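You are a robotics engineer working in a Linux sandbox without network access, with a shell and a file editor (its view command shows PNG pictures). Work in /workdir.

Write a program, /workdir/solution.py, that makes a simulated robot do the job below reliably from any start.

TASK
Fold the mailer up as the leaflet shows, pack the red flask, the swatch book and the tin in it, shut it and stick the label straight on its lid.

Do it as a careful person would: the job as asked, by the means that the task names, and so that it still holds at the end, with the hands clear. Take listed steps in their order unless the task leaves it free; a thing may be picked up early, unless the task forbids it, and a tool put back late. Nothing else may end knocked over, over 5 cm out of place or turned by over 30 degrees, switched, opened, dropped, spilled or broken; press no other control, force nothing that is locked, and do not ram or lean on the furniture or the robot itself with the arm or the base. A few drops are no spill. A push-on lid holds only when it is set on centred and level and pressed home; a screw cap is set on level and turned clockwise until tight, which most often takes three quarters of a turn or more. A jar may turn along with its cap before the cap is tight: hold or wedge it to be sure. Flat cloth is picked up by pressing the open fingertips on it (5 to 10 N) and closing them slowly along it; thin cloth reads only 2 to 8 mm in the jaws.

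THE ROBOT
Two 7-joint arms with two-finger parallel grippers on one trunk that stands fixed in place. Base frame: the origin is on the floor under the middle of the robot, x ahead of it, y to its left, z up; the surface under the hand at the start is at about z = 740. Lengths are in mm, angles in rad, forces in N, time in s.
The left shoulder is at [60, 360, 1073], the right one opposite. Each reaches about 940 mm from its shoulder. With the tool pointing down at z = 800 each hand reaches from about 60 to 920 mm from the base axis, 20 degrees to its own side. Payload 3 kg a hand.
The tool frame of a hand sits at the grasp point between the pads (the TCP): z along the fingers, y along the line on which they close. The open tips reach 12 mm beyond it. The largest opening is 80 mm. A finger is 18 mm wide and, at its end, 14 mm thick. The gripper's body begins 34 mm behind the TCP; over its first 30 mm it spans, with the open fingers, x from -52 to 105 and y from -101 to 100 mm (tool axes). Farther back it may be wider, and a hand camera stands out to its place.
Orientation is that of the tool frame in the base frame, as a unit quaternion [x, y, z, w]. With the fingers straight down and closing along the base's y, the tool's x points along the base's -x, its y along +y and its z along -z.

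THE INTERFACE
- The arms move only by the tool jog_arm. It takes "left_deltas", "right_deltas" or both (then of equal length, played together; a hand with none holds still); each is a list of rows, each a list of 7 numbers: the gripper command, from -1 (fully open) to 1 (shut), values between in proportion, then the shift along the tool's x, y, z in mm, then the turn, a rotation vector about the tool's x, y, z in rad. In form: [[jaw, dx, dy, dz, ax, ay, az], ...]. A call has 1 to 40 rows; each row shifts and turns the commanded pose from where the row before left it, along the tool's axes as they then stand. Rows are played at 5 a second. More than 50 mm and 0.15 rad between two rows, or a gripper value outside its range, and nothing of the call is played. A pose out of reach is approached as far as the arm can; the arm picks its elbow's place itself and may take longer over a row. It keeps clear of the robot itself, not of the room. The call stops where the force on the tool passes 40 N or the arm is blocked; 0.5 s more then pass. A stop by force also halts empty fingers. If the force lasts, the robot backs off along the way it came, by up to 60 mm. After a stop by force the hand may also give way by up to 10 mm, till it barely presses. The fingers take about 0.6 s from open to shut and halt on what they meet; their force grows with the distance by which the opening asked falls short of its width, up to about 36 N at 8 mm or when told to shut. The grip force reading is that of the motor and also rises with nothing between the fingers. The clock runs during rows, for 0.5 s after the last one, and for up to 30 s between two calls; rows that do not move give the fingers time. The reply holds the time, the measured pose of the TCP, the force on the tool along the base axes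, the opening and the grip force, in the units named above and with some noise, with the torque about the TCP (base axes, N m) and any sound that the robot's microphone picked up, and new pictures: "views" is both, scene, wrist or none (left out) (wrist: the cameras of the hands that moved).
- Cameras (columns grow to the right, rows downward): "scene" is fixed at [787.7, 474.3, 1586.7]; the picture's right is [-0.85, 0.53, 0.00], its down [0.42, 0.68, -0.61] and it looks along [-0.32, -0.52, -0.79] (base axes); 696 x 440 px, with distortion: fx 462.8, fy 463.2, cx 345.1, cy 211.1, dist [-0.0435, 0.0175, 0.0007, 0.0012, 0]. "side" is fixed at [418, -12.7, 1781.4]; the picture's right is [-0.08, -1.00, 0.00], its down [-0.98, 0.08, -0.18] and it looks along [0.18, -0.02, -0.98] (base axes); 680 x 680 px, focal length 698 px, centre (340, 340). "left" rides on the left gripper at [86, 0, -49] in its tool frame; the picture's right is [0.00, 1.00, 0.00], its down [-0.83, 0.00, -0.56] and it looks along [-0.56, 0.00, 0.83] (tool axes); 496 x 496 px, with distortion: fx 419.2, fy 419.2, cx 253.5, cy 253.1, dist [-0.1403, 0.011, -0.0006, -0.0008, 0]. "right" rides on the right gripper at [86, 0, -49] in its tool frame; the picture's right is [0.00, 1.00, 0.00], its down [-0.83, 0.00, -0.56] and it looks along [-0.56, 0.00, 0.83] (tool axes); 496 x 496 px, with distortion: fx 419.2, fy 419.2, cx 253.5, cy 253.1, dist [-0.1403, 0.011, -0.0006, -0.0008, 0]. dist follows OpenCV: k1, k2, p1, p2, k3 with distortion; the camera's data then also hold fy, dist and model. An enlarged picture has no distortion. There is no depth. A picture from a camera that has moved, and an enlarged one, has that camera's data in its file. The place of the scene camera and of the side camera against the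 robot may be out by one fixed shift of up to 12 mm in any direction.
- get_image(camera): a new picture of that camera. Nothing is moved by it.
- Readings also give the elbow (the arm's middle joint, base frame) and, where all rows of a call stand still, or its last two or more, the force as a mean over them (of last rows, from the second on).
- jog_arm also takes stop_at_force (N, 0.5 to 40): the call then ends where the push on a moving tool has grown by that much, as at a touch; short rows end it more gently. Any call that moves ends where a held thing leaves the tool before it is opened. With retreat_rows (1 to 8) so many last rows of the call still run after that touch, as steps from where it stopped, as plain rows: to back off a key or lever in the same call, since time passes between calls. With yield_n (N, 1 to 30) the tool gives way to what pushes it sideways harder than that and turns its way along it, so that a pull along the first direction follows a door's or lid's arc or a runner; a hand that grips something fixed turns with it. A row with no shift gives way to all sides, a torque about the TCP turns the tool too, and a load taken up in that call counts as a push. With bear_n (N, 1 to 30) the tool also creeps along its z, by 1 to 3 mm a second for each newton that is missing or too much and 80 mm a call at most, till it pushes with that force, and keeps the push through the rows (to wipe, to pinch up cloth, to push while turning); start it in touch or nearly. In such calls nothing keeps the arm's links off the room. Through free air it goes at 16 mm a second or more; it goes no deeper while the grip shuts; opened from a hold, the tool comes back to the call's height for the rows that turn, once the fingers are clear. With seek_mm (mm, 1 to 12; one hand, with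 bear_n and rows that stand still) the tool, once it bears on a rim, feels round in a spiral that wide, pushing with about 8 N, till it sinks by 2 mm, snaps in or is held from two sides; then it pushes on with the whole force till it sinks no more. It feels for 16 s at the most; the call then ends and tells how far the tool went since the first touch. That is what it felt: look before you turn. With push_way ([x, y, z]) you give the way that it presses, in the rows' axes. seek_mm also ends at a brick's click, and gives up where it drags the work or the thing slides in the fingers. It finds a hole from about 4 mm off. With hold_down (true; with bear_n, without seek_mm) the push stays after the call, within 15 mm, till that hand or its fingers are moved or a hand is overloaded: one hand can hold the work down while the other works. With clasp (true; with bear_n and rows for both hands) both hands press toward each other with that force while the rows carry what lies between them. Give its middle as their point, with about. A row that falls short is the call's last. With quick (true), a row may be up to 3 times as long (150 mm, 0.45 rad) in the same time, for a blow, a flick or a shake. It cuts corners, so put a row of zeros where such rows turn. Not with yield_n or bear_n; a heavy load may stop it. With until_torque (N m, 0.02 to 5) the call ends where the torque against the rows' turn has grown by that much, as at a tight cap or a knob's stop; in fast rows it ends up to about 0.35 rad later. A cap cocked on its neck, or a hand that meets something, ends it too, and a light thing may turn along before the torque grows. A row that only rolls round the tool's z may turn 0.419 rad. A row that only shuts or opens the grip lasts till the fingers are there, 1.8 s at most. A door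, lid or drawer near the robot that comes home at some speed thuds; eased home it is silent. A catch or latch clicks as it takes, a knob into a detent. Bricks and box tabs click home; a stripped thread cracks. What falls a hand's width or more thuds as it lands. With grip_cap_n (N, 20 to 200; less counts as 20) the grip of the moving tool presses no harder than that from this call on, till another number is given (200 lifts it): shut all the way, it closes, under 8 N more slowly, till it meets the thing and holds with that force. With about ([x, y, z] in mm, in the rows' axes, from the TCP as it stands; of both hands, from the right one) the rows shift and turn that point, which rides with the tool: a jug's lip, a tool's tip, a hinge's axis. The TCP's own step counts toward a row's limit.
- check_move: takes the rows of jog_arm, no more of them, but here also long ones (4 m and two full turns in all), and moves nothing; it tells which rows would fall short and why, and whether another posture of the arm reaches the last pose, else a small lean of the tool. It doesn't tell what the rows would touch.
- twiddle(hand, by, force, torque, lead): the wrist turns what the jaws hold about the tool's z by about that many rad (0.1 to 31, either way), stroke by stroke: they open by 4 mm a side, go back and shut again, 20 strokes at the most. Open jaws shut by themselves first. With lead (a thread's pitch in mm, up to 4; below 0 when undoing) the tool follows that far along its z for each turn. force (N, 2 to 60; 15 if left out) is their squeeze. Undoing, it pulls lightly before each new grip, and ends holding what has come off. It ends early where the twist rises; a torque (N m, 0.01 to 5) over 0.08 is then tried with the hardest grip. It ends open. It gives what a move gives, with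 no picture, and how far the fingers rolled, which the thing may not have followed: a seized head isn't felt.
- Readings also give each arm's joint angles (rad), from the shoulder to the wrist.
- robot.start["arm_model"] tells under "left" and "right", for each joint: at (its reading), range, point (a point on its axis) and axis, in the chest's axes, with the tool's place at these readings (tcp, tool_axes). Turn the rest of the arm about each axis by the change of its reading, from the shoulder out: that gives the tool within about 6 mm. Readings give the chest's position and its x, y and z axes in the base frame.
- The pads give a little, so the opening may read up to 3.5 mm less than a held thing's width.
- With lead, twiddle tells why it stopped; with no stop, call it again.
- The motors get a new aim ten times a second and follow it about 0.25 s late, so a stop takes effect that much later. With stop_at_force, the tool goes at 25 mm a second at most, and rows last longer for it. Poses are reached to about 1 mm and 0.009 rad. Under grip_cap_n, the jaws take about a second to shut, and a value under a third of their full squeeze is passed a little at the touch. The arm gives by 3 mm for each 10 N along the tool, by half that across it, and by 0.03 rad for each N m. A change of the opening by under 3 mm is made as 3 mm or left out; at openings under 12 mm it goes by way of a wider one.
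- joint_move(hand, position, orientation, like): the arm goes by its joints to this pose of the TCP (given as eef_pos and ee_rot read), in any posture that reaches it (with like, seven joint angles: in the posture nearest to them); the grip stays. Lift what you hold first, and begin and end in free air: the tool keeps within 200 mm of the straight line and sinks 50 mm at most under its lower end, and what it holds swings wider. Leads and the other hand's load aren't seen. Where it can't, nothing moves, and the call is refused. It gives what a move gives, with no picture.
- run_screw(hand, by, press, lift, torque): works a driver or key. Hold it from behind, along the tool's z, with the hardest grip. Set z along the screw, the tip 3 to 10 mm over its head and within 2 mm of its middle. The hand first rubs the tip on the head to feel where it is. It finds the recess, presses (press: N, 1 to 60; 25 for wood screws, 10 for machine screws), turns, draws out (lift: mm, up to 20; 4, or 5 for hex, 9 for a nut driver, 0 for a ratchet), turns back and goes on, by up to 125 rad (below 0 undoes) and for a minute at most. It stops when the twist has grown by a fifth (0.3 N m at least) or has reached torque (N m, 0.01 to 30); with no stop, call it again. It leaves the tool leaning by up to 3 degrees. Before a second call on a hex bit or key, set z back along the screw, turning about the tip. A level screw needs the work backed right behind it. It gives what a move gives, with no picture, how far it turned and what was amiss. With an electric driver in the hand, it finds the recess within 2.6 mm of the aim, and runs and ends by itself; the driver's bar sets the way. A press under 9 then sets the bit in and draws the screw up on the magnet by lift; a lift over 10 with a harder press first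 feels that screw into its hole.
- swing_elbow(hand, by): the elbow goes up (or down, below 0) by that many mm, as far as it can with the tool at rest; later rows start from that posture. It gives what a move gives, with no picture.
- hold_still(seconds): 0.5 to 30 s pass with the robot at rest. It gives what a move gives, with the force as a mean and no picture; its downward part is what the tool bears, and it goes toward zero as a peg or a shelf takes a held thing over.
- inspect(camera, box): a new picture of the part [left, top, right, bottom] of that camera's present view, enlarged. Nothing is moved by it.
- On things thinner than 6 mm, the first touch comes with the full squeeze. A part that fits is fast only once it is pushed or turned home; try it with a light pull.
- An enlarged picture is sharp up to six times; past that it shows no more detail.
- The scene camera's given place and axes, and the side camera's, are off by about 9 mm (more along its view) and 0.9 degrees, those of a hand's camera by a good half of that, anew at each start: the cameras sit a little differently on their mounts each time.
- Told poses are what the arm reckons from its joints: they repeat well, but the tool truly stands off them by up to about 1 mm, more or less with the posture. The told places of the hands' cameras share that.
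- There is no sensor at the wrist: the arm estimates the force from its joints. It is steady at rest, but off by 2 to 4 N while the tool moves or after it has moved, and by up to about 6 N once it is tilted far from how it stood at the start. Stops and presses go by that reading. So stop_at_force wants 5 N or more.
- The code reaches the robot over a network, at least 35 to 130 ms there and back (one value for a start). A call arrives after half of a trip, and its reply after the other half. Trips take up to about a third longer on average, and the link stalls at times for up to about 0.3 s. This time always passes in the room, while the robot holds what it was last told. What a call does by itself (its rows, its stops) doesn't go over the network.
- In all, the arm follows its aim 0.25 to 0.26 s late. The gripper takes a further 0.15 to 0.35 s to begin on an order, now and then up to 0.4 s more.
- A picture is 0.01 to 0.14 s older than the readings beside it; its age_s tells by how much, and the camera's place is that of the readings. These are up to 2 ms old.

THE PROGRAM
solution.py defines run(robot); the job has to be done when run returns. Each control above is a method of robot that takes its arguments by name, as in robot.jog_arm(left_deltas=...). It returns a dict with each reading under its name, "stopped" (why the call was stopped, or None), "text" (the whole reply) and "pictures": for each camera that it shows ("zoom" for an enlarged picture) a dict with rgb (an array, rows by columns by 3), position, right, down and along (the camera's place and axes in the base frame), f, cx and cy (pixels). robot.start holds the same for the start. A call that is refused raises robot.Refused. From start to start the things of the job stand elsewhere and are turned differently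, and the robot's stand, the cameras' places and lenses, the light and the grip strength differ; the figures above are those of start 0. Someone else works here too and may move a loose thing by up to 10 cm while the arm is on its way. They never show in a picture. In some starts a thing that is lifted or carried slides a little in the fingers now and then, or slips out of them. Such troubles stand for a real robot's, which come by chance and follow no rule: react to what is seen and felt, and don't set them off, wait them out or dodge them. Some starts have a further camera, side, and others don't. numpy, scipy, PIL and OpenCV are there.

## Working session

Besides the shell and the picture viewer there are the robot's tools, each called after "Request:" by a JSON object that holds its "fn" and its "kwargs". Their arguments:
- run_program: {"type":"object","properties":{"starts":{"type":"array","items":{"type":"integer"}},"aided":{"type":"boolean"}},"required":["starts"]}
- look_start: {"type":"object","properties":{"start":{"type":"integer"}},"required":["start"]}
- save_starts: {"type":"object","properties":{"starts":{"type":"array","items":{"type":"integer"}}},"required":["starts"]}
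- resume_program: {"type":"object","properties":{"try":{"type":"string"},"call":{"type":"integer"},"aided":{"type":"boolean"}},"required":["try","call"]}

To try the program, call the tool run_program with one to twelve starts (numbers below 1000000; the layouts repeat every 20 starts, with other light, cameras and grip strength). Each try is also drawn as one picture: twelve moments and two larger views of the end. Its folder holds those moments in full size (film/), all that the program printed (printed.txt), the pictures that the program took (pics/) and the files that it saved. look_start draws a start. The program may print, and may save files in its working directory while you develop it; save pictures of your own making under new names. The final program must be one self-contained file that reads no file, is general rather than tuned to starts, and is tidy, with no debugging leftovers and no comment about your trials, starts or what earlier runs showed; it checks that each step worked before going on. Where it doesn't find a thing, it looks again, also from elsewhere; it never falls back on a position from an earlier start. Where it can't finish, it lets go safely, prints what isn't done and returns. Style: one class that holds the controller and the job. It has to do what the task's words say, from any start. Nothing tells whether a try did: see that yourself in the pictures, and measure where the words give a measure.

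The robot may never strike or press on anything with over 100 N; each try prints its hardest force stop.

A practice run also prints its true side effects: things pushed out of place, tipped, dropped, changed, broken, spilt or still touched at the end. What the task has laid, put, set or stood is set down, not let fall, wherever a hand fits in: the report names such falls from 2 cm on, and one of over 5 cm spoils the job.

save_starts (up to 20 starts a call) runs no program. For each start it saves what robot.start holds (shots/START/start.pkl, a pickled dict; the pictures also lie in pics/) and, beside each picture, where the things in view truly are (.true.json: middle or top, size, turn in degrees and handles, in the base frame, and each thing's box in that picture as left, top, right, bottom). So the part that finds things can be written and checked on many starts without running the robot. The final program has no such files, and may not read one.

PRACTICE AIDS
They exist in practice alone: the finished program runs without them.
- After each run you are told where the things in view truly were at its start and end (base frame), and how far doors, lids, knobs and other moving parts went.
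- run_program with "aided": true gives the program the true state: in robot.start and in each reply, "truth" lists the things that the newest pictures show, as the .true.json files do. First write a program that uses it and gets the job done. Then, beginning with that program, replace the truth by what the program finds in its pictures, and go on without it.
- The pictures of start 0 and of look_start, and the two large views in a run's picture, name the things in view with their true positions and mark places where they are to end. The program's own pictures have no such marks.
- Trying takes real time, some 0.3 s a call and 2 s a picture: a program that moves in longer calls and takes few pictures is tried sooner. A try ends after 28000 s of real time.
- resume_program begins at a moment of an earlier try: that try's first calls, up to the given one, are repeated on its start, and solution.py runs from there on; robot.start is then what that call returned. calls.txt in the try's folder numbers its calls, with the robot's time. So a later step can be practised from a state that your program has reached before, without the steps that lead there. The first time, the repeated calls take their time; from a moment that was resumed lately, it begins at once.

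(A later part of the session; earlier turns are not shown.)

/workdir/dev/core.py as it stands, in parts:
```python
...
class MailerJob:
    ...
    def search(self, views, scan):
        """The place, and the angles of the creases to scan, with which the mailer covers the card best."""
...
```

Request:
{"fn": "run_program", "kwargs": {"starts": [0,1,2,5,7,10,14,19], "aided": true}}

```text
start 0: the program ran to its end; ended at 1039 s after 488 calls; force stops 0; side effects: none; picture: runs/091_start0/film.png
truly, at the start (base frame, mm): mailer middle [556.0, -63.0, 742.0], turned -123.0 degrees; red flask middle [471.0, 275.0, 749.0], turned 169.0 degrees; mailer inside top [560.0, -66.0, 743.0], turned -123.0 degrees; swatch book middle [657.0, 255.0, 748.0], turned 120.0 degrees; tin middle [552.0, 272.0, 749.0], turned 171.0 degrees; label middle [671.0, -326.0, 815.0], turned -122.0 degrees; mailer right back ear middle [564.0, -205.0, 742.0], turned to -0.0 degrees (shut 90.0, open 0.0); mailer right wall top middle [474.0, -191.0, 742.0], turned to -0.0 degrees (shut 90.0, open 0.0); mailer right inner wall middle [458.0, -217.0, 742.0], turned to 0.0 degrees (shut 90.0, open 0.0); mailer right outer wall middle [491.0, -165.0, 742.0], turned to 0.0 degrees (shut 90.0, open 0.0); mailer right lid wing middle [642.0, -240.0, 742.0], turned to 0.0 degrees (shut 90.0, open 0.0); mailer left front ear middle [549.0, 78.0, 742.0], turned to -0.0 degrees (shut 90.0, open 0.0); label feeder middle [709.0, -350.0, 777.0], turned -122.0 degrees; mailer right front ear middle [425.0, -115.0, 742.0], turned to -0.0 degrees (shut 90.0, open 0.0); mailer back wall middle [627.0, -109.0, 742.0], turned to -0.1 degrees (shut 90.0, open 0.0); mailer lid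 middle [696.0, -153.0, 742.0], turned to 0.0 degrees (shut 90.0, open 0.0)
truly, at the end (base frame, mm): mailer middle [529.0, -58.0, 741.0], turned -87.0 degrees; red flask middle [527.0, -8.0, 752.0], turned 87.0 degrees; mailer inside top [533.0, -58.0, 743.0], turned -87.0 degrees; swatch book middle [531.0, -108.0, 751.0], turned 94.0 degrees; tin middle [517.0, -62.0, 752.0], turned -156.0 degrees; label middle [529.0, -79.0, 796.0], turned -87.0 degrees; label feeder middle [709.0, -350.0, 777.0], turned -122.0 degrees; white lead middle [535.0, -745.0, 743.0]; white plug middle [664.0, -720.0, 747.0], turned -90.0 degrees; mailer right wall top middle [533.0, -149.0, 797.0], turned to 78.1 degrees (shut 90.0, open 0.0); white plug middle [664.0, -770.0, 747.0], turned -90.0 degrees; mailer right front ear middle [501.0, -150.0, 768.0], turned to 89.5 degrees (shut 90.0, open 0.0); mailer right outer wall middle [534.0, -152.0, 769.0], turned to 89.6 degrees (shut 90.0, open 0.0); mailer right inner wall middle [533.0, -145.0, 771.0], turned to 101.0 degrees (shut 90.0, open 0.0); mailer right lid wing middle [533.0, -139.0, 774.0], turned to 94.6 degrees (shut 90.0, open 0.0); mailer right back ear middle [565.0, -147.0, 767.0], turned to 89.5 degrees (shut 90.0, open 0.0)
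truly, parts that move: mailer right back ear turns from 90 (shut) to 0 (open) degrees: -0 at the start, -22.8 to 138.1 on the way, 89.5 at the end; mailer right wall top turns from 90 (shut) to 0 (open) degrees: -0 at the start, -0 to 80.3 on the way, 78.1 at the end; mailer right inner wall turns from 90 (shut) to 0 (open) degrees: 0 at the start, 0 to 122.4 on the way, 101 at the end; mailer right outer wall turns from 90 (shut) to 0 (open) degrees: 0 at the start, 0 to 90.5 on the way, 89.6 at the end; mailer right lid wing turns from 90 (shut) to 0 (open) degrees: 0 at the start, 0 to 159 on the way, 94.6 at the end; mailer left front ear turns from 90 (shut) to 0 (open) degrees: -0 at the start, -4.2 to 134.7 on the way, 89.5 at the end; mailer right front ear turns from 90 (shut) to 0 (open) degrees: -0 at the start, -4.2 to 135.1 on the way, 89.5 at the end; mailer back wall turns from 90 (shut) to 0 (open) degrees: -0.1 at the start, -0.1 to 144.5 on the way, 90.9 at the end
The mailer is folded, packed, shut and labelled.

start 1: the program ran to its end; ended at 877 s after 415 calls; force stops 0; side effects: none; picture: runs/091_start1/film.png
truly, at the start (base frame, mm): mailer middle [401.0, -75.0, 742.0], turned -49.0 degrees; red flask middle [381.0, 247.0, 749.0], turned -84.0 degrees; mailer inside top [404.0, -73.0, 743.0], turned -49.0 degrees; swatch book middle [419.0, 427.0, 748.0], turned -93.0 degrees; tin middle [575.0, 234.0, 749.0], turned 34.0 degrees; label middle [436.0, -345.0, 815.0], turned -89.0 degrees; mailer right back ear middle [539.0, -107.0, 742.0], turned to -0.0 degrees (shut 90.0, open 0.0); mailer right lid wing middle [595.0, -41.0, 741.0], turned to 0.0 degrees (shut 90.0, open 0.0); mailer right inner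 wall middle [522.0, -212.0, 742.0], turned to 0.0 degrees (shut 90.0, open 0.0); mailer right wall top middle [502.0, -189.0, 742.0], turned to -0.0 degrees (shut 90.0, open 0.0); mailer leaflet middle [797.0, 32.0, 873.0], turned -94.0 degrees; mailer right outer wall middle [481.0, -166.0, 742.0], turned to 0.0 degrees (shut 90.0, open 0.0); mailer left lid wing middle [460.0, 112.0, 741.0], turned to 0.0 degrees (shut 90.0, open 0.0); mailer tuck flap middle [586.0, 87.0, 741.0], turned to 0.0 degrees (shut 90.0, open 0.0); mailer back wall middle [465.0, -20.0, 742.0], turned to -0.1 degrees (shut 90.0, open 0.0); mailer lid middle [527.0, 35.0, 741.0], turned to 0.0 degrees (shut 90.0, open 0.0)
truly, at the end (base frame, mm): mailer middle [549.0, 178.0, 741.0], turned -104.0 degrees; red flask middle [381.0, 247.0, 749.0], turned -84.0 degrees; mailer inside top [553.0, 177.0, 743.0], turned -104.0 degrees; swatch book middle [419.0, 427.0, 748.0], turned -93.0 degrees; tin middle [720.0, 330.0, 749.0], turned 34.0 degrees; label middle [436.0, -345.0, 815.0], turned -89.0 degrees; label feeder middle [481.0, -345.0, 777.0], turned -89.0 degrees; short divider middle [490.0, 700.0, 768.0], turned -90.0 degrees; short divider middle [520.0, 700.0, 768.0], turned -90.0 degrees; case cover middle [363.0, 700.0, 788.0], turned -90.0 degrees; white plug middle [514.0, -670.0, 747.0], turned -90.0 degrees; short divider middle [550.0, 700.0, 768.0], turned -90.0 degrees; mailer left inner wall middle [592.0, 355.0, 742.0], turned to -0.0 degrees (shut 90.0, open 0.0); long divider middle [580.0, 700.0, 768.0], turned -90.0 degrees; mailer left front ear middle [536.0, 279.0, 771.0], turned to 78.8 degrees (shut 90.0, open 0.0); mailer left wall top middle [585.0, 325.0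, 742.0], turned to 0.4 degrees (shut 90.0, open 0.0)
truly, parts that move: mailer right back ear turns from 90 (shut) to 0 (open) degrees: -0 at the start, -26.7 to 138.1 on the way, 78.9 at the end; mailer right lid wing turns from 90 (shut) to 0 (open) degrees: 0 at the start, 0 to 0.1 on the way, 0 at the end; mailer right inner wall turns from 90 (shut) to 0 (open) degrees: 0 at the start, 0 to 124.4 on the way, 72.4 at the end; mailer right wall top turns from 90 (shut) to 0 (open) degrees: -0 at the start, -0 to 68.9 on the way, 38.3 at the end; mailer right outer wall turns from 90 (shut) to 0 (open) degrees: 0 at the start, 0 to 90.5 on the way, 50.4 at the end; mailer left lid wing turns from 90 (shut) to 0 (open) degrees: 0 at the start, 0 to 0 on the way, 0 at the end; mailer tuck flap turns from 90 (shut) to 0 (open) degrees: 0 at the start, -1.1 to 5.5 on the way, -0.7 at the end; mailer back wall turns from 90 (shut) to 0 (open) degrees: -0.1 at the start, -0.1 to 145.8 on the way, 80.4 at the end
Not done: the right side, the left side, placing the box, the right wing, the left wing and the tuck, packing the red flask, packing the swatch book, packing the tin, shutting the lid, the label

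start 2: the program ran to its end; ended at 1148 s after 548 calls; force stops 0; side effects: none; picture: runs/091_start2/film.png
truly, at the start (base frame, mm): mailer middle [415.0, -63.0, 742.0], turned -100.0 degrees; red flask middle [492.0, 134.0, 752.0], turned 63.0 degrees; mailer inside top [419.0, -63.0, 743.0], turned -100.0 degrees; swatch book middle [478.0, 263.0, 748.0], turned -120.0 degrees; tin middle [306.0, 137.0, 749.0], turned 10.0 degrees; label middle [554.0, -430.0, 815.0], turned -94.0 degrees; mailer right lid wing middle [563.0, -191.0, 741.0], turned to 0.0 degrees (shut 90.0, open 0.0); mailer right back ear middle [477.0, -190.0, 741.0], turned to 0.0 degrees (shut 90.0, open 0.0); mailer lid middle [579.0, -91.0, 741.0], turned to -0.0 degrees (shut 90.0, open 0.0); mailer back wall middle [498.0, -77.0, 741.0], turned to 0.0 degrees (shut 90.0, open 0.0); mailer right outer wall middle [395.0, -182.0, 742.0], turned to -0.0 degrees (shut 90.0, open 0.0); mailer right wall top middle [389.0, -213.0, 742.0], turned to -0.0 degrees (shut 90.0, open 0.0); mailer right inner wall middle [384.0, -242.0, 742.0], turned to -0.0 degrees (shut 90.0, open 0.0); mailer tuck flap middle [656.0, -104.0, 741.0], turned to -0.0 degrees (shut 90.0, open 0.0); label feeder middle [599.0, -433.0, 777.0], turned -94.0 degrees; mailer leaflet middle [791.0, -18.0, 873.0], turned -94.0 degrees
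truly, at the end (base frame, mm): mailer middle [475.0, -58.0, 741.0], turned -92.0 degrees; red flask middle [479.0, -7.0, 752.0], turned 81.0 degrees; mailer inside top [479.0, -58.0, 743.0], turned -92.0 degrees; swatch book middle [474.0, -107.0, 751.0], turned -92.0 degrees; tin middle [464.0, -60.0, 752.0], turned 37.0 degrees; label middle [468.0, -81.0, 797.0], turned -92.0 degrees; short divider middle [490.0, 600.0, 768.0], turned -90.0 degrees; short divider middle [520.0, 600.0, 768.0], turned -90.0 degrees; case cover middle [363.0, 600.0, 788.0], turned -90.0 degrees; label feeder middle [599.0, -433.0, 777.0], turned -94.0 degrees; short divider middle [550.0, 600.0, 768.0], turned -90.0 degrees; long divider middle [580.0, 600.0, 768.0], turned -90.0 degrees; long divider middle [610.0, 600.0, 768.0], turned -90.0 degrees; mailer right wall top middle [471.0, -148.0, 797.0], turned to 77.8 degrees (shut 90.0, open 0.0); mailer right outer wall middle [471.0, -151.0, 769.0], turned to 89.6 degrees (shut 90.0, open 0.0); mailer right back ear middle [503.0, -149.0, 767.0], turned to 89.5 degrees (shut 90.0, open 0.0)
truly, parts that move: mailer right lid wing turns from 90 (shut) to 0 (open) degrees: 0 at the start, 0 to 158.6 on the way, 94.9 at the end; mailer right back ear turns from 90 (shut) to 0 (open) degrees: 0 at the start, -24.3 to 137.8 on the way, 89.5 at the end; mailer lid turns from 90 (shut) to 0 (open) degrees: -0 at the start, -35.9 to 91.5 on the way, 91.5 at the end; mailer back wall turns from 90 (shut) to 0 (open) degrees: 0 at the start, 0 to 145 on the way, 90.9 at the end; mailer right outer wall turns from 90 (shut) to 0 (open) degrees: -0 at the start, -0 to 90.5 on the way, 89.6 at the end; mailer right wall top turns from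 90 (shut) to 0 (open) degrees: -0 at the start, -0 to 80.3 on the way, 77.8 at the end; mailer right inner wall turns from 90 (shut) to 0 (open) degrees: -0 at the start, -0 to 122 on the way, 101.2 at the end; mailer tuck flap turns from 90 (shut) to 0 (open) degrees: -0 at the start, -1.1 to 118.8 on the way, 88 at the end
The mailer is folded, packed, shut and labelled.

start 5: the program ran to its end; ended at 887 s after 417 calls; force stops 0; side effects: none; picture: runs/091_start5/film.png
truly, at the start (base frame, mm): mailer middle [343.0, -25.0, 742.0], turned -86.0 degrees; red flask middle [476.0, 262.0, 749.0], turned -54.0 degrees; mailer inside top [347.0, -25.0, 743.0], turned -86.0 degrees; swatch book middle [535.0, 368.0, 748.0], turned 62.0 degrees; tin middle [277.0, 300.0, 749.0], turned -40.0 degrees; label middle [510.0, -332.0, 815.0], turned -77.0 degrees; mailer leaflet middle [756.0, -2.0, 873.0], turned -96.0 degrees; mailer tuck flap middle [587.0, -7.0, 741.0], turned to -0.0 degrees (shut 90.0, open 0.0); mailer right lid wing middle [517.0, -115.0, 742.0], turned to 0.0 degrees (shut 90.0, open 0.0); label feeder middle [554.0, -321.0, 777.0], turned -77.0 degrees; mailer lid middle [509.0, -13.0, 742.0], turned to 0.0 degrees (shut 90.0, open 0.0); mailer right back ear middle [433.0, -133.0, 742.0], turned to -0.0 degrees (shut 90.0, open 0.0); mailer back wall middle [427.0, -19.0, 742.0], turned to -0.1 degrees (shut 90.0, open 0.0); mailer left lid wing middle [503.0, 89.0, 742.0], turned to 0.0 degrees (shut 90.0, open 0.0); long divider middle [560.0, 700.0, 768.0], turned -90.0 degrees; long divider middle [530.0, 700.0, 768.0], turned -90.0 degrees
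truly, at the end (base frame, mm): mailer middle [514.0, 118.0, 741.0], turned -103.0 degrees; red flask middle [447.0, 420.0, 749.0], turned 90.0 degrees; mailer inside top [518.0, 117.0, 743.0], turned -103.0 degrees; swatch book middle [535.0, 368.0, 748.0], turned 62.0 degrees; tin middle [277.0, 300.0, 749.0], turned -40.0 degrees; label middle [510.0, -332.0, 815.0], turned -77.0 degrees; label feeder middle [554.0, -321.0, 777.0], turned -77.0 degrees; short divider middle [470.0, 700.0, 768.0], turned -90.0 degrees; short divider middle [500.0, 700.0, 768.0], turned -90.0 degrees; white plug middle [464.0, -670.0, 747.0], turned -90.0 degrees; short divider middle [440.0, 700.0, 768.0], turned -90.0 degrees; long divider middle [530.0, 700.0, 768.0], turned -90.0 degrees; long divider middle [560.0, 700.0, 768.0], turned -90.0 degrees; case cover middle [313.0, 700.0, 788.0], turned -90.0 degrees; white plug middle [464.0, -720.0, 747.0], turned -90.0 degrees; mailer left inner wall middle [557.0, 295.0, 743.0], turned to 0.4 degrees (shut 90.0, open 0.0)
truly, parts that move: mailer tuck flap turns from 90 (shut) to 0 (open) degrees: -0 at the start, -1.2 to 6 on the way, -0.8 at the end; mailer right lid wing turns from 90 (shut) to 0 (open) degrees: 0 at the start, 0 to 0.2 on the way, 0.1 at the end; mailer lid turns from 90 (shut) to 0 (open) degrees: 0 at the start, -34.9 to 36.3 on the way, -14.6 at the end; mailer right back ear turns from 90 (shut) to 0 (open) degrees: -0 at the start, -25.2 to 138.5 on the way, 81.3 at the end; mailer back wall turns from 90 (shut) to 0 (open) degrees: -0.1 at the start, -0.1 to 145.3 on the way, 79.8 at the end; mailer left lid wing turns from 90 (shut) to 0 (open) degrees: 0 at the start, -0.4 to 0.1 on the way, -0.2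 at the end; mailer right outer wall turns from 90 (shut) to 0 (open) degrees: 0 at the start, 0 to 90.5 on the way, 50.5 at the end; mailer right wall top turns from 90 (shut) to 0 (open) degrees: -0 at the start, -0 to 68.5 on the way, 37 at the end
Not done: the right side, the left side, placing the box, the right wing, the left wing and the tuck, packing the red flask, packing the swatch book, packing the tin, shutting the lid, the label

start 7: the program ran to its end; ended at 1316 s after 598 calls; force stops 1, the hardest at 43 N; side effects: none; picture: runs/091_start7/film.png
truly, at the start (base frame, mm): mailer middle [386.0, 8.0, 742.0], turned 150.0 degrees; red flask middle [307.0, 224.0, 749.0], turned -104.0 degrees; mailer inside top [384.0, 5.0, 743.0], turned 150.0 degrees; swatch book middle [574.0, 287.0, 748.0], turned -22.0 degrees; tin middle [411.0, 366.0, 749.0], turned -27.0 degrees; label middle [461.0, -338.0, 815.0], turned -77.0 degrees; mailer left inner wall middle [544.0, -83.0, 742.0], turned to 0.0 degrees (shut 90.0, open 0.0); mailer left wall top middle [518.0, -67.0, 742.0], turned to -0.0 degrees (shut 90.0, open 0.0); mailer right front ear middle [328.0, 137.0, 742.0], turned to -0.0 degrees (shut 90.0, open 0.0); mailer left outer wall middle [491.0, -52.0, 742.0], turned to -0.0 degrees (shut 90.0, open 0.0); mailer front wall middle [428.0, 81.0, 742.0], turned to -0.0 degrees (shut 90.0, open 0.0); mailer left back ear middle [445.0, -121.0, 742.0], turned to -0.0 degrees (shut 90.0, open 0.0); mailer left front ear middle [527.0, 23.0, 742.0], turned to -0.0 degrees (shut 90.0, open 0.0); mailer leaflet middle [808.0, 24.0, 873.0], turned -88.0 degrees; label feeder middle [505.0, -328.0, 777.0], turned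 -77.0 degrees; mailer left lid wing middle [391.0, -188.0, 742.0], turned to -0.0 degrees (shut 90.0, open 0.0)
truly, at the end (base frame, mm): mailer middle [501.0, -48.0, 741.0], turned -93.0 degrees; red flask middle [507.0, 2.0, 752.0], turned 78.0 degrees; mailer inside top [505.0, -48.0, 743.0], turned -93.0 degrees; tin middle [489.0, -51.0, 752.0], turned -120.0 degrees; label middle [496.0, -71.0, 796.0], turned -94.0 degrees; label feeder middle [505.0, -328.0, 777.0], turned -77.0 degrees; short divider middle [490.0, 700.0, 768.0], turned -90.0 degrees; short divider middle [520.0, 700.0, 768.0], turned -90.0 degrees; white plug middle [514.0, -670.0, 747.0], turned -90.0 degrees; case cover middle [363.0, 700.0, 788.0], turned -90.0 degrees; short divider middle [550.0, 700.0, 768.0], turned -90.0 degrees; long divider middle [580.0, 700.0, 768.0], turned -90.0 degrees; long divider middle [610.0, 700.0, 768.0], turned -90.0 degrees; white lead middle [385.0, -695.0, 743.0]; white plug middle [514.0, -720.0, 747.0], turned -90.0 degrees; mailer right wall top middle [496.0, -138.0, 797.0], turned to 78.0 degrees (shut 90.0, open 0.0)
truly, parts that move: mailer left inner wall turns from 90 (shut) to 0 (open) degrees: 0 at the start, 0 to 99.4 on the way, 97.6 at the end; mailer left wall top turns from 90 (shut) to 0 (open) degrees: -0 at the start, -0 to 99.3 on the way, 81.7 at the end; mailer right front ear turns from 90 (shut) to 0 (open) degrees: -0 at the start, -8.8 to 134.1 on the way, 89.5 at the end; mailer left outer wall turns from 90 (shut) to 0 (open) degrees: -0 at the start, -5.3 to 90.5 on the way, 89.5 at the end; mailer front wall turns from 90 (shut) to 0 (open) degrees: -0 at the start, -0 to 139 on the way, 89.4 at the end; mailer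 left back ear turns from 90 (shut) to 0 (open) degrees: -0 at the start, -25.7 to 138.9 on the way, 89.5 at the end; mailer left front ear turns from 90 (shut) to 0 (open) degrees: -0 at the start, -8.8 to 135.2 on the way, 89.5 at the end; mailer left lid wing turns from 90 (shut) to 0 (open) degrees: -0 at the start, -0.5 to 162.1 on the way, 95.2 at the end
The mailer is folded, packed, shut and labelled.

start 10: the program ran to its end; ended at 922 s after 438 calls; force stops 0; side effects: none; picture: runs/091_start10/film.png
truly, at the start (base frame, mm): mailer middle [583.0, 22.0, 742.0], turned -179.0 degrees; red flask middle [461.0, 173.0, 749.0], turned 166.0 degrees; mailer inside top [583.0, 18.0, 743.0], turned -179.0 degrees; swatch book middle [682.0, 219.0, 748.0], turned 158.0 degrees; tin middle [599.0, 242.0, 749.0], turned -56.0 degrees; label middle [673.0, -353.0, 815.0], turned -72.0 degrees; mailer right lid wing middle [484.0, -147.0, 742.0], turned to -0.0 degrees (shut 90.0, open 0.0); mailer right back ear middle [470.0, -62.0, 742.0], turned to -0.0 degrees (shut 90.0, open 0.0); mailer lid middle [586.0, -144.0, 742.0], turned to 0.0 degrees (shut 90.0, open 0.0); mailer tuck flap middle [587.0, -223.0, 741.0], turned to 0.0 degrees (shut 90.0, open 0.0); mailer right front ear middle [466.0, 103.0, 742.0], turned to -0.0 degrees (shut 90.0, open 0.0); mailer back wall middle [584.0, -62.0, 742.0], turned to -0.1 degrees (shut 90.0, open 0.0); mailer front wall middle [581.0, 106.0, 742.0], turned to -0.0 degrees (shut 90.0, open 0.0); mailer right outer wall middle [462.0, 20.0, 742.0], turned to -0.0 degrees (shut 90.0, open 0.0); mailer right wall top middle [431.0, 20.0, 742.0], turned to -0.0 degrees (shut 90.0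, open 0.0); mailer right inner wall middle [401.0, 19.0, 742.0], turned to 0.0 degrees (shut 90.0, open 0.0)
truly, at the end (base frame, mm): mailer middle [598.0, 67.0, 741.0], turned -83.0 degrees; red flask middle [452.0, 229.0, 749.0], turned 89.0 degrees; mailer inside top [602.0, 68.0, 743.0], turned -83.0 degrees; swatch book middle [691.0, 316.0, 748.0], turned 90.0 degrees; tin middle [605.0, 330.0, 749.0], turned -26.0 degrees; label middle [673.0, -353.0, 815.0], turned -72.0 degrees; case cover middle [513.0, 650.0, 788.0], turned -90.0 degrees; white lead middle [535.0, -745.0, 743.0]; label feeder middle [716.0, -339.0, 777.0], turned -72.0 degrees; mailer left inner wall middle [575.0, 248.0, 743.0], turned to 0.0 degrees (shut 90.0, open 0.0); white plug middle [664.0, -720.0, 747.0], turned -90.0 degrees; mailer left wall top middle [578.0, 218.0, 742.0], turned to 0.7 degrees (shut 90.0, open 0.0); mailer left lid wing middle [674.0, 180.0, 847.0], turned to -0.3 degrees (shut 90.0, open 0.0); white plug middle [664.0, -770.0, 747.0], turned -90.0 degrees; mailer left front ear middle [549.0, 157.0, 771.0], turned to 77.5 degrees (shut 90.0, open 0.0); mailer left outer wall middle [582.0, 187.0, 742.0], turned to 0.5 degrees (shut 90.0, open 0.0)
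truly, parts that move: mailer right lid wing turns from 90 (shut) to 0 (open) degrees: -0 at the start, -0.4 to 0.2 on the way, -0.3 at the end; mailer right back ear turns from 90 (shut) to 0 (open) degrees: -0 at the start, -20.1 to 139.7 on the way, 78.1 at the end; mailer lid turns from 90 (shut) to 0 (open) degrees: 0 at the start, -32.8 to 36.8 on the way, -12.5 at the end; mailer tuck flap turns from 90 (shut) to 0 (open) degrees: 0 at the start, -1.3 to 5.3 on the way, -0.8 at the end; mailer right front ear turns from 90 (shut) to 0 (open) degrees: -0 at the start, -4.2 to 134.9 on the way, 79.5 at the end; mailer back wall turns from 90 (shut) to 0 (open) degrees: -0.1 at the start, -0.1 to 143.5 on the way, 78.5 at the end; mailer front wall turns from 90 (shut) to 0 (open) degrees: -0 at the start, -0 to 136.7 on the way, 81 at the end; mailer right outer wall turns from 90 (shut) to 0 (open) degrees: -0 at the start, -0 to 90.5 on the way, 50.4 at the end
Not done: the right side, the left side, placing the box, the right wing, the left wing and the tuck, packing the red flask, packing the swatch book, packing the tin, shutting the lid, the label

start 14: the program ran to its end; ended at 1157 s after 567 calls; force stops 0; side effects: none; picture: runs/091_start14/film.png
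truly, at the start (base frame, mm): mailer middle [398.0, -25.0, 741.0], turned -121.0 degrees; red flask middle [250.0, 207.0, 749.0], turned -6.0 degrees; mailer inside top [402.0, -27.0, 743.0], turned -121.0 degrees; swatch book middle [314.0, 291.0, 748.0], turned 84.0 degrees; tin middle [362.0, 210.0, 749.0], turned 61.0 degrees; label middle [424.0, -334.0, 815.0], turned -115.0 degrees; mailer left inner wall middle [493.0, 130.0, 741.0], turned to 0.0 degrees (shut 90.0, open 0.0); mailer right lid wing middle [488.0, -200.0, 741.0], turned to 0.0 degrees (shut 90.0, open 0.0); mailer tuck flap middle [607.0, -153.0, 741.0], turned to -0.0 degrees (shut 90.0, open 0.0); mailer left wall top middle [478.0, 105.0, 741.0], turned to 0.0 degrees (shut 90.0, open 0.0); mailer lid middle [540.0, -112.0, 741.0], turned to -0.0 degrees (shut 90.0, open 0.0); label feeder middle [464.0, -353.0, 777.0], turned -115.0 degrees; mailer left outer wall middle [461.0, 78.0, 741.0], turned to -0.0 degrees (shut 90.0, open 0.0); mailer right back ear middle [409.0, -166.0, 741.0], turned to 0.0 degrees (shut 90.0, open 0.0); mailer left front ear middle [388.0, 116.0, 741.0], turned to -0.0 degrees (shut 90.0, open 0.0); mailer back wall middle [470.0, -69.0, 741.0], turned to -0.0 degrees (shut 90.0, open 0.0)
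truly, at the end (base frame, mm): mailer middle [485.0, -68.0, 741.0], turned -92.0 degrees; red flask middle [487.0, -37.0, 752.0], turned 86.0 degrees; mailer inside top [489.0, -68.0, 743.0], turned -92.0 degrees; swatch book middle [448.0, 286.0, 748.0], turned 90.0 degrees; tin middle [557.0, 405.0, 749.0], turned 31.0 degrees; label middle [424.0, -334.0, 815.0], turned -115.0 degrees; label feeder middle [464.0, -353.0, 777.0], turned -115.0 degrees; short divider middle [470.0, 650.0, 768.0], turned -90.0 degrees; short divider middle [500.0, 650.0, 768.0], turned -90.0 degrees; short divider middle [440.0, 650.0, 768.0], turned -90.0 degrees; long divider middle [530.0, 650.0, 768.0], turned -90.0 degrees; long divider middle [560.0, 650.0, 768.0], turned -90.0 degrees; case cover middle [313.0, 650.0, 788.0], turned -90.0 degrees; white plug middle [464.0, -720.0, 747.0], turned -90.0 degrees; mailer right lid wing middle [530.0, -150.0, 856.0], turned to 94.0 degrees (shut 90.0, open 0.0); white lead middle [335.0, -745.0, 743.0]
truly, parts that move: mailer left inner wall turns from 90 (shut) to 0 (open) degrees: 0 at the start, 0 to 109.2 on the way, 97.6 at the end; mailer right lid wing turns from 90 (shut) to 0 (open) degrees: 0 at the start, 0 to 158 on the way, 94 at the end; mailer tuck flap turns from 90 (shut) to 0 (open) degrees: -0 at the start, -1.2 to 121.4 on the way, 71.8 at the end; mailer left wall top turns from 90 (shut) to 0 (open) degrees: 0 at the start, 0 to 99.4 on the way, 81.6 at the end; mailer lid turns from 90 (shut) to 0 (open) degrees: -0 at the start, -34.6 to 36.8 on the way, -13.1 at the end; mailer left outer wall turns from 90 (shut) to 0 (open) degrees: -0 at the start, -0 to 90.5 on the way, 89.5 at the end; mailer right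 back ear turns from 90 (shut) to 0 (open) degrees: 0 at the start, -24.1 to 136.5 on the way, 89.5 at the end; mailer left front ear turns from 90 (shut) to 0 (open) degrees: -0 at the start, -7.6 to 136.7 on the way, 89.5 at the end
Not done: packing the swatch book, packing the tin, shutting the lid, the label

start 19: the program ran to its end; ended at 893 s after 427 calls; force stops 1, the hardest at 44 N; side effects: none; picture: runs/091_start19/film.png
truly, at the start (base frame, mm): mailer middle [490.0, -49.0, 741.0], turned -105.0 degrees; red flask middle [392.0, 253.0, 749.0], turned 32.0 degrees; mailer inside top [494.0, -50.0, 743.0], turned -105.0 degrees; swatch book middle [707.0, 218.0, 748.0], turned 13.0 degrees; tin middle [562.0, 371.0, 749.0], turned 67.0 degrees; label middle [512.0, -343.0, 815.0], turned -105.0 degrees; mailer right lid wing middle [627.0, -190.0, 741.0], turned to 0.0 degrees (shut 90.0, open 0.0); mailer right back ear middle [541.0, -181.0, 741.0], turned to 0.0 degrees (shut 90.0, open 0.0); mailer lid middle [651.0, -91.0, 741.0], turned to -0.0 degrees (shut 90.0, open 0.0); mailer back wall middle [572.0, -70.0, 741.0], turned to -0.0 degrees (shut 90.0, open 0.0); mailer tuck flap middle [727.0, -110.0, 741.0], turned to -0.0 degrees (shut 90.0, open 0.0); mailer right outer wall middle [460.0, -166.0, 741.0], turned to -0.0 degrees (shut 90.0, open 0.0); mailer right wall top middle [452.0, -196.0, 741.0], turned to 0.0 degrees (shut 90.0, open 0.0); mailer left lid wing middle [678.0, 8.0, 741.0], turned to 0.0 degrees (shut 90.0, open 0.0); mailer right inner wall middle [444.0, -225.0, 741.0], turned to 0.0 degrees (shut 90.0, open 0.0); label feeder middle [555.0, -355.0, 777.0], turned -105.0 degrees
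truly, at the end (base frame, mm): mailer middle [572.0, 91.0, 741.0], turned -90.0 degrees; red flask middle [392.0, 253.0, 749.0], turned 32.0 degrees; mailer inside top [576.0, 91.0, 743.0], turned -90.0 degrees; swatch book middle [707.0, 218.0, 748.0], turned 13.0 degrees; tin middle [562.0, 371.0, 749.0], turned 67.0 degrees; label middle [512.0, -343.0, 815.0], turned -105.0 degrees; label feeder middle [555.0, -355.0, 777.0], turned -105.0 degrees; case cover middle [463.0, 700.0, 788.0], turned -90.0 degrees; short divider middle [590.0, 700.0, 768.0], turned -90.0 degrees; white lead middle [485.0, -695.0, 743.0]; white plug middle [614.0, -670.0, 747.0], turned -90.0 degrees; short divider middle [620.0, 700.0, 768.0], turned -90.0 degrees; short divider middle [650.0, 700.0, 768.0], turned -90.0 degrees; mailer left inner wall middle [572.0, 273.0, 743.0], turned to 0.5 degrees (shut 90.0, open 0.0); white plug middle [614.0, -720.0, 747.0], turned -90.0 degrees; long divider middle [680.0, 700.0, 768.0], turned -90.0 degrees
truly, parts that move: mailer right lid wing turns from 90 (shut) to 0 (open) degrees: 0 at the start, 0 to 0.1 on the way, 0.1 at the end; mailer right back ear turns from 90 (shut) to 0 (open) degrees: 0 at the start, -23.8 to 138.3 on the way, 78.3 at the end; mailer lid turns from 90 (shut) to 0 (open) degrees: -0 at the start, -35 to 36.9 on the way, -14.3 at the end; mailer back wall turns from 90 (shut) to 0 (open) degrees: -0 at the start, -0 to 144.8 on the way, 79.5 at the end; mailer tuck flap turns from 90 (shut) to 0 (open) degrees: -0 at the start, -1.1 to 5.5 on the way, -0.7 at the end; mailer right outer wall turns from 90 (shut) to 0 (open) degrees: -0 at the start, -0 to 90.5 on the way, 50.3 at the end; mailer right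 wall top turns from 90 (shut) to 0 (open) degrees: 0 at the start, 0 to 72.5 on the way, 41.4 at the end; mailer left lid wing turns from 90 (shut) to 0 (open) degrees: 0 at the start, -0.4 to 0.1 on the way, -0.2 at the end
Not done: the right side, the left side, placing the box, the right wing, the left wing and the tuck, packing the red flask, packing the swatch book, packing the tin, shutting the lid, the label
```

```bash
cd /workdir; cat > dev/sum.py <<'EOF'
import sys,glob,re
run=sys.argv[1]; pat=sys.argv[2] if len(sys.argv)>2 else r'TROUBLE|!!|strain|Error|out of reach|thud'
for d in sorted(glob.glob(f'/workdir/runs/{run}_start*'),key=lambda d:int(d.split('start')[-1])):
    print('#',d.split('start')[-1]); step=''
    for l in open(d+'/log.txt'):
        if l.startswith('=='): step=l.split()[1]
        elif re.search(pat,l): print(' ',step,re.sub(r'\s+',' ',l.strip())[:int(sys.argv[3]) if len(sys.argv)>3 else 110])
EOF
python dev/sum.py 091
```

```text
# 0
# 1
  4 !![226] stopped in row 3 (right hand): the held thing left the tool; the commanded pose is now the measured on
  4 !![229] stopped in row 3 (right hand): the held thing left the tool; the commanded pose is now the measured on
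  4 [300] t=655 TROUBLE the right side didn't latch l:[-58 -58 36] F[0 1 1] o2 r:[ 90 0 108] F[1 0 0] o34 | rbe=80
  4 !![336] stopped in row 3 (right hand): the held thing left the tool; the commanded pose is now the measured on
  4 [406] t=861 TROUBLE the right side didn't latch l:[-56 -58 35] F[-2 1 1] o2 r:[ 89 -2 109] F[ 1 1 -1] o34 | rb
# 2
  4 !![237] stopped in row 5 (right hand): the held thing left the tool; the commanded pose is now the measured on
  13 strain[525] right 154 stick_label
# 5
  4 !![226] stopped in row 3 (right hand): the held thing left the tool; the commanded pose is now the measured on
  4 !![228] stopped in row 3 (right hand): the held thing left the tool; the commanded pose is now the measured on
  4 [299] t=663 TROUBLE the right side didn't latch l:[-55 -58 36] F[ 0 0 -1] o3 r:[ 89 0 110] F[-1 -1 -2] o34 | l
  4 !![332] stopped in row 3 (right hand): the held thing left the tool; the commanded pose is now the measured on
  4 !![334] stopped in row 3 (right hand): the held thing left the tool; the commanded pose is now the measured on
  4 !![336] stopped in row 3 (right hand): the held thing left the tool; the commanded pose is now the measured on
  4 !![338] stopped in row 3 (right hand): the held thing left the tool; the commanded pose is now the measured on
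  4 [408] t=871 TROUBLE the right side didn't latch l:[-55 -58 36] F[ 2 -2 0] o3 r:[ 89 0 108] F[-2 -1 0] o34 | li
# 7
  3 !![164] stopped in row 19 (left hand): the force on the tool passed its limit at 43 N (the readings are from a
  3 [164] t=367 TROUBLE stopped in row 19 (left hand): the force on the tool passed its limit at 43 N (t l:[-168 2
  4 !![268] stopped in row 3 (right hand): the held thing left the tool; the commanded pose is now the measured on
  4 !![270] stopped in row 3 (right hand): the held thing left the tool; the commanded pose is now the measured on
  4 !![272] stopped in row 3 (right hand): the held thing left the tool; the commanded pose is now the measured on
  5 !![354] stopped in row 3 (left hand): the held thing left the tool; the commanded pose is now the measured one
  5 !![358] stopped in row 3 (left hand): the held thing left the tool; the commanded pose is now the measured one
  10 !![474] stopped in row 6 (left hand): the held thing left the tool; the commanded pose is now the measured one
  10 [482] t=1070 TROUBLE stopped in row 6 (left hand): the held thing left the tool; the commanded pose i | ll=98 
  13 strain[575] right 132 stick_label
# 10
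  4 !![250] stopped in row 5 (right hand): the held thing left the tool; the commanded pose is now the measured on
  4 [324] t=703 TROUBLE the right side didn't latch l:[-54 -59 37] F[ 3 -2 2] o3 r:[ 89 0 109] F[ 0 0 -2] o34 | rb
  4 [429] t=907 TROUBLE the right side didn't latch l:[-55 -59 36] F[ 2 -1 2] o3 r:[ 90 0 110] F[ 1 0 -2] o34 | rb
# 14
  2 ~[95] right hand out of reach, approached as far as the arm can: row 2 (row 2: the arm would meet the other ar
  2 ~[96] right hand out of reach, approached as far as the arm can: row 1 (row 1: the arm would meet the other ar
  2 ~[97] right hand out of reach, approached as far as the arm can: row 1 (row 1: the arm would meet the other ar
  2 ~[98] right hand out of reach, approached as far as the arm can: row 1 (row 1: the arm would meet the other ar
  2 ~[99] right hand out of reach, approached as far as the arm can: row 1 (row 1: the arm would meet the other ar
  2 [99] t=206 TROUBLE a path is out of reach r:[-343 -151 179] F[3 1 1] o58 | fr=82 err [-1.5 0.8 -0.4]
  2 ~[102] right hand out of reach, approached as far as the arm can: row 1 (row 1: the arm would meet the other a
  2 ~[103] right hand out of reach, approached as far as the arm can: row 1 (row 1: the arm would meet the other a
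  2 ~[104] right hand out of reach, approached as far as the arm can: row 1 (row 1: the arm would meet the other a
  2 ~[105] right hand out of reach, approached as far as the arm can: row 1 (row 1: the arm would meet the other a
  2 ~[106] right hand out of reach, approached as far as the arm can: row 1 (row 1: the arm would meet the other a
  2 ~[107] right hand out of reach, approached as far as the arm can: row 1 (row 1: the arm would meet the other a
  2 ~[108] right hand out of reach, approached as far as the arm can: row 1 (row 1: the arm would meet the other a
  2 ~[109] right hand out of reach, approached as far as the arm can: row 1 (row 1: the arm would meet the other a
  2 ~[110] right hand out of reach, approached as far as the arm can: row 1 (row 1: the arm would meet the other a
  2 ~[111] right hand out of reach, approached as far as the arm can: row 1 (row 1: the arm would meet the other a
  2 ~[113] right hand out of reach, approached as far as the arm can: row 2 (row 2: the arm would meet the other a
  4 !![267] stopped in row 3 (right hand): the held thing left the tool; the commanded pose is now the measured on
  4 !![269] stopped in row 3 (right hand): the held thing left the tool; the commanded pose is now the measured on
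  5 !![343] stopped in row 3 (left hand): the held thing left the tool; the commanded pose is now the measured one
  10 [519] t=1079 TROUBLE the swatch book isn't seen well | ll=98 rwi=94 tu=72 lt=82 li=-13 lwa=90 rbe=90 lfe=90 ba
  10 [566] t=1157 TROUBLE the swatch book isn't seen well | ll=98 rwi=94 tu=72 lt=82 li=-13 lwa=90 rbe=90 lfe=90 ba
# 19
  3 !![148] stopped in row 20 (left hand): the force on the tool passed its limit at 44 N (the readings are from a
  3 [148] t=322 TROUBLE stopped in row 20 (left hand): the force on the tool passed its limit at 44 N (t l:[-166 2
  4 !![241] stopped in row 3 (right hand): the held thing left the tool; the commanded pose is now the measured on
  4 !![243] stopped in row 2 (right hand): the held thing left the tool; the commanded pose is now the measured on
  4 [313] t=682 TROUBLE the right side didn't latch l:[-56 -58 37] F[-2 -2 1] o3 r:[ 90 0 109] F[-1 -1 0] o34 | rb
  4 [418] t=877 TROUBLE the right side didn't latch l:[-55 -58 36] F[ 0 -2 2] o3 r:[ 90 0 110] F[ 0 -1 0] o34 | rb
```

View /workdir/runs/091_start0/film.png

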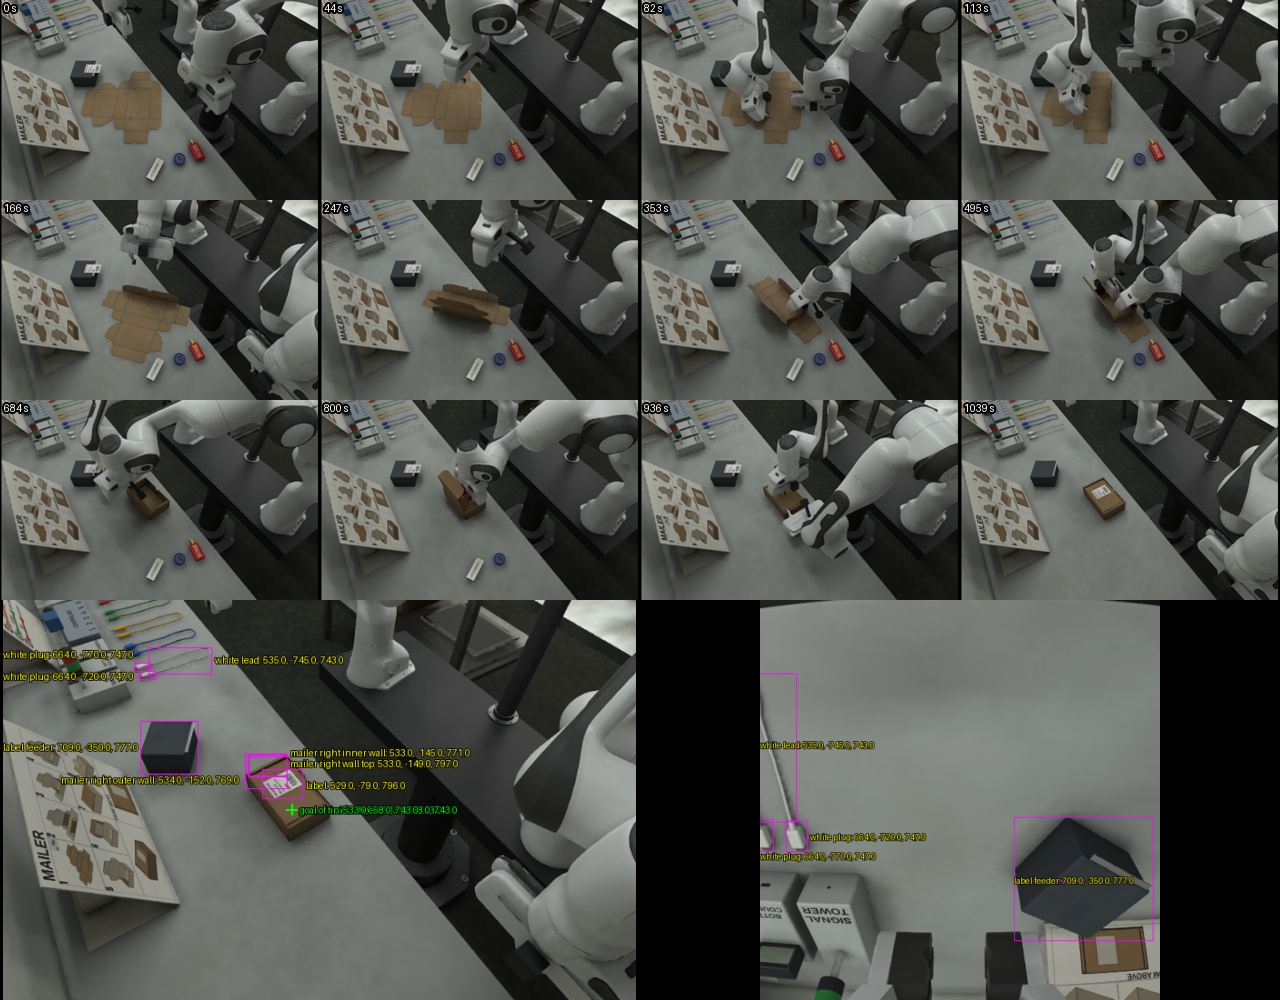

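```bash
cd /workdir; for s in 0 1 2 5 7 10 14 19; do echo -n "$s: "; grep '^==' runs/091_start$s/log.txt | sed -E 's/== ([0-9]+).*t=([0-9]+), (.*)\)/\1:\2@\3/' | awk 'NR==1||NR==3||NR==5||NR==7||NR==10||NR>13' | tr '\n' ' '; echo; done
T(){ grep -E "^\[($2)\]" runs/091_start$1/trace.txt | sed -E 's/ (li|ll|lt|lwa|tu|lfe|lbe|rwi|lwi)=-?[0-9]+//g; s/ +/ /g; s/jog gap.*//' | cut -c1-170; }
T 1 '21[5-9]|22[0-9]|23[0-5]|24[0-2]|247|248'
```

```text
0: 0:0@21:00 2:124@21:03 4:327@21:07 6:604@21:13 9:772@21:17 13:952@21:19 
1: 0:0@21:00 2:132@21:03 4:341@21:07 
2: 0:0@21:00 2:150@21:03 4:389@21:08 6:727@21:16 9:893@21:19 13:1063@21:22 
5: 0:0@21:00 2:130@21:03 4:343@21:07 
7: 0:0@21:01 2:130@21:03 3:387@21:08 5:708@21:15 8:913@21:19 11:1127@21:23 12:1172@21:23 13:1227@21:25 
10: 0:0@21:01 2:172@21:04 4:418@21:08 
14: 0:0@21:01 2:126@21:03 3:363@21:07 5:648@21:13 8:842@21:17 
19: 0:0@21:01 2:128@21:03 3:340@21:07 4:697@21:15 
[215] t=487 outlooks:1018 l:[-55 -58 37] F[ 1 -1 5] o2 | rbe=79 rwa=59 ba=76 rfe=78 fr=87 err [ 1.1 0.1 -0.1] get gap 224
[216] t=492 raise_side:1572 l:[-56 -58 37] F[0 0 4] o2 | rbe=79 rwa=59 ba=76 rfe=78 fr=87 err [ 0.6 0.2 -0.2] joi gap 180
[217] t=494 raise_side:1572 l:[-55 -57 37] F[0 0 4] o2 r:[242 -1 142] F[0 0 0] o0 | rbe=79 rwa=59 ba=76 rfe=78 fr=87 err [ 0.6 0.2 -0.2] 
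[218] t=495 raise_side:1573 l:[-56 -58 36] F[-1 0 5] o2 r:[226 0 36] F[-1 0 0] o0 | rbe=79 rwa=27 ba=76 rfe=78 fr=87 err [ 0.6 0.2 -0.2] 
[219] t=499 raise_side:1575 l:[-56 -57 36] F[-2 0 3] o2 r:[145 0 98] F[ 1 -1 -1] o0 | rbe=82 rl=5 rt=6 rwa=65 ba=76 rfe=86 fr=87 err [-0.6 0.9 0.8] 
[220] t=503 raise_side:1577 l:[-56 -58 36] F[-1 -1 2] o2 r:[116 0 90] F[1 0 4] o56 | rbe=91 rl=13 rt=19 rwa=90 ba=76 rfe=90 fr=87 err [-0.4 -0.1 0.8] 
[221] t=505 raise_side:1578 l:[-56 -58 36] F[-2 -1 4] o2 r:[98 0 73] F[2 1 2] o56 | rbe=95 rl=13 rt=51 rwa=90 ba=76 rfe=90 fr=87 err [-0.6 0.9 0.8] 
[222] t=507 raise_side:1579 l:[-56 -58 36] F[-1 -4 10] o2 r:[81 0 69] F[2 1 1] o56 | rbe=99 rl=13 rt=65 rwa=90 ba=76 rfe=90 fr=87 err [-0.6 0.9 0.8] 
[223] t=509 latch:1594 l:[-55 -58 36] F[-1 0 -1] o2 r:[79 0 58] F[ 0 -1 4] o50 | rbe=97 rl=31 rt=68 rwa=89 ba=77 rfe=89 fr=87 err [ 0.6 0.2 -0.2] 
[224] t=511 latch:1594 l:[-55 -58 36] F[-3 0 0] o2 r:[78 0 50] F[0 0 3] o41 | rbe=92 rl=59 rt=62 rwa=88 ba=78 rfe=89 fr=87 err [-0.4 -0.1 -0.2] 
[225] t=513 latch:1594 l:[-55 -58 36] F[-1 1 0] o2 r:[79 0 44] F[1 0 4] o34 | rbe=93 rl=84 rt=57 rwa=90 ba=78 rfe=90 fr=88 err [-0.4 -0.1 -0.2] 
[226] t=515 latch:1594 l:[-56 -58 36] F[0 2 2] o2 r:[82 1 42] F[-1 0 -1] o29 | rbe=89 rl=101 rt=52 rwa=89 ba=79 rfe=89 fr=87 err [-0.6 0.9 0.8] 
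[227] t=516 latch:1594 l:[-57 -58 36] F[0 1 1] o2 r:[81 1 39] F[ 0 -1 1] o28 | rbe=89 rl=103 rt=52 rwa=89 ba=79 rfe=89 fr=87 err [-2.5 0.4 0.8] 
[228] t=517 latch:1594 l:[-57 -58 36] F[ 0 0 -2] o2 r:[84 1 37] F[-2 0 4] o23 | rbe=89 rl=108 rt=52 rwa=89 ba=79 rfe=89 fr=87 err [-1.6 0.7 0.8] 
[229] t=520 latch:1594 l:[-57 -58 36] F[2 2 1] o2 r:[87 0 36] F[-2 0 1] o17 | rbe=90 rl=119 rt=50 rwa=90 ba=80 rfe=90 fr=87 err [-1.3 -0.3 -0.2] 
[230] t=520 latch:1594 l:[-57 -58 36] F[1 2 1] o2 r:[88 0 34] F[-2 0 2] o17 | rbe=90 rl=119 rt=52 rwa=90 ba=81 rfe=90 fr=87 err [-1.3 -0.3 -0.2] 
[231] t=522 latch:1594 l:[-56 -58 36] F[2 1 3] o2 r:[90 0 33] F[-4 -1 0] o12 | rbe=90 rl=121 rt=54 rwa=90 ba=81 rfe=90 fr=88 err [-0.4 -0.1 -0.2] 
[232] t=523 latch:1594 l:[-56 -58 36] F[5 2 3] o2 r:[91 0 32] F[-6 0 0] o10 | rbe=90 rl=121 rt=57 rwa=90 ba=81 rfe=90 fr=88 err [-0.4 -0.1 -0.2] 
[233] t=525 latch:1595 l:[-57 -58 36] F[2 1 2] o2 r:[89 1 32] F[-2 0 6] o9 | rbe=90 rl=120 rt=60 rwa=90 ba=81 rfe=90 fr=88 err [-1.3 -0.3 -0.2] 
[234] t=528 latch:1599 l:[-57 -58 36] F[1 1 1] o2 r:[89 2 29] F[ 1 -3 14] o9 | rbe=90 rl=119 rt=61 rwa=90 ba=82 rfe=90 fr=88 err [-1.3 -0.3 -0.2] 
[235] t=530 latch:1599 l:[-57 -58 36] F[0 1 2] o2 r:[89 2 26] F[-2 -1 15] o9 | rbe=90 rl=118 rt=62 rwa=90 ba=82 rfe=90 fr=88 err [-2.3 -0.5 -0.2] 
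[240] t=540 latch:1599 l:[-58 -58 36] F[-1 1 2] o2 r:[88 2 26] F[ 1 -2 20] o9 | rbe=90 rl=114 rt=66 rwa=90 ba=82 rfe=90 fr=87 err [-2.5 0.4 0.8] 
[241] t=542 latch:1599 l:[-57 -58 36] F[-1 1 2] o2 r:[88 2 26] F[ 1 -2 20] o9 | rbe=90 rl=113 rt=67 rwa=90 ba=82 rfe=90 fr=87 err [-2.5 0.4 0.8] 
[242] t=544 latch:1599 l:[-57 -58 36] F[-1 1 2] o2 r:[88 2 26] F[ 1 -2 20] o9 | rbe=90 rl=113 rt=67 rwa=90 ba=82 rfe=90 fr=87 err [-2.5 0.4 0.8] 
[247] t=554 latch:1599 l:[-58 -58 36] F[-1 0 2] o2 r:[88 2 25] F[ 0 -2 20] o9 | rbe=90 rl=111 rt=69 rwa=90 ba=83 rfe=90 fr=87 err [-2.5 0.4 0.8] 
[248] t=556 latch:1600 l:[-56 -58 37] F[ 2 -1 4] o2 r:[91 1 27] F[-2 0 -1] o9 | rbe=90 rl=111 rt=69 rwa=90 ba=83 rfe=90 fr=87 err [-0.4 -0.1 -0.2] 
```

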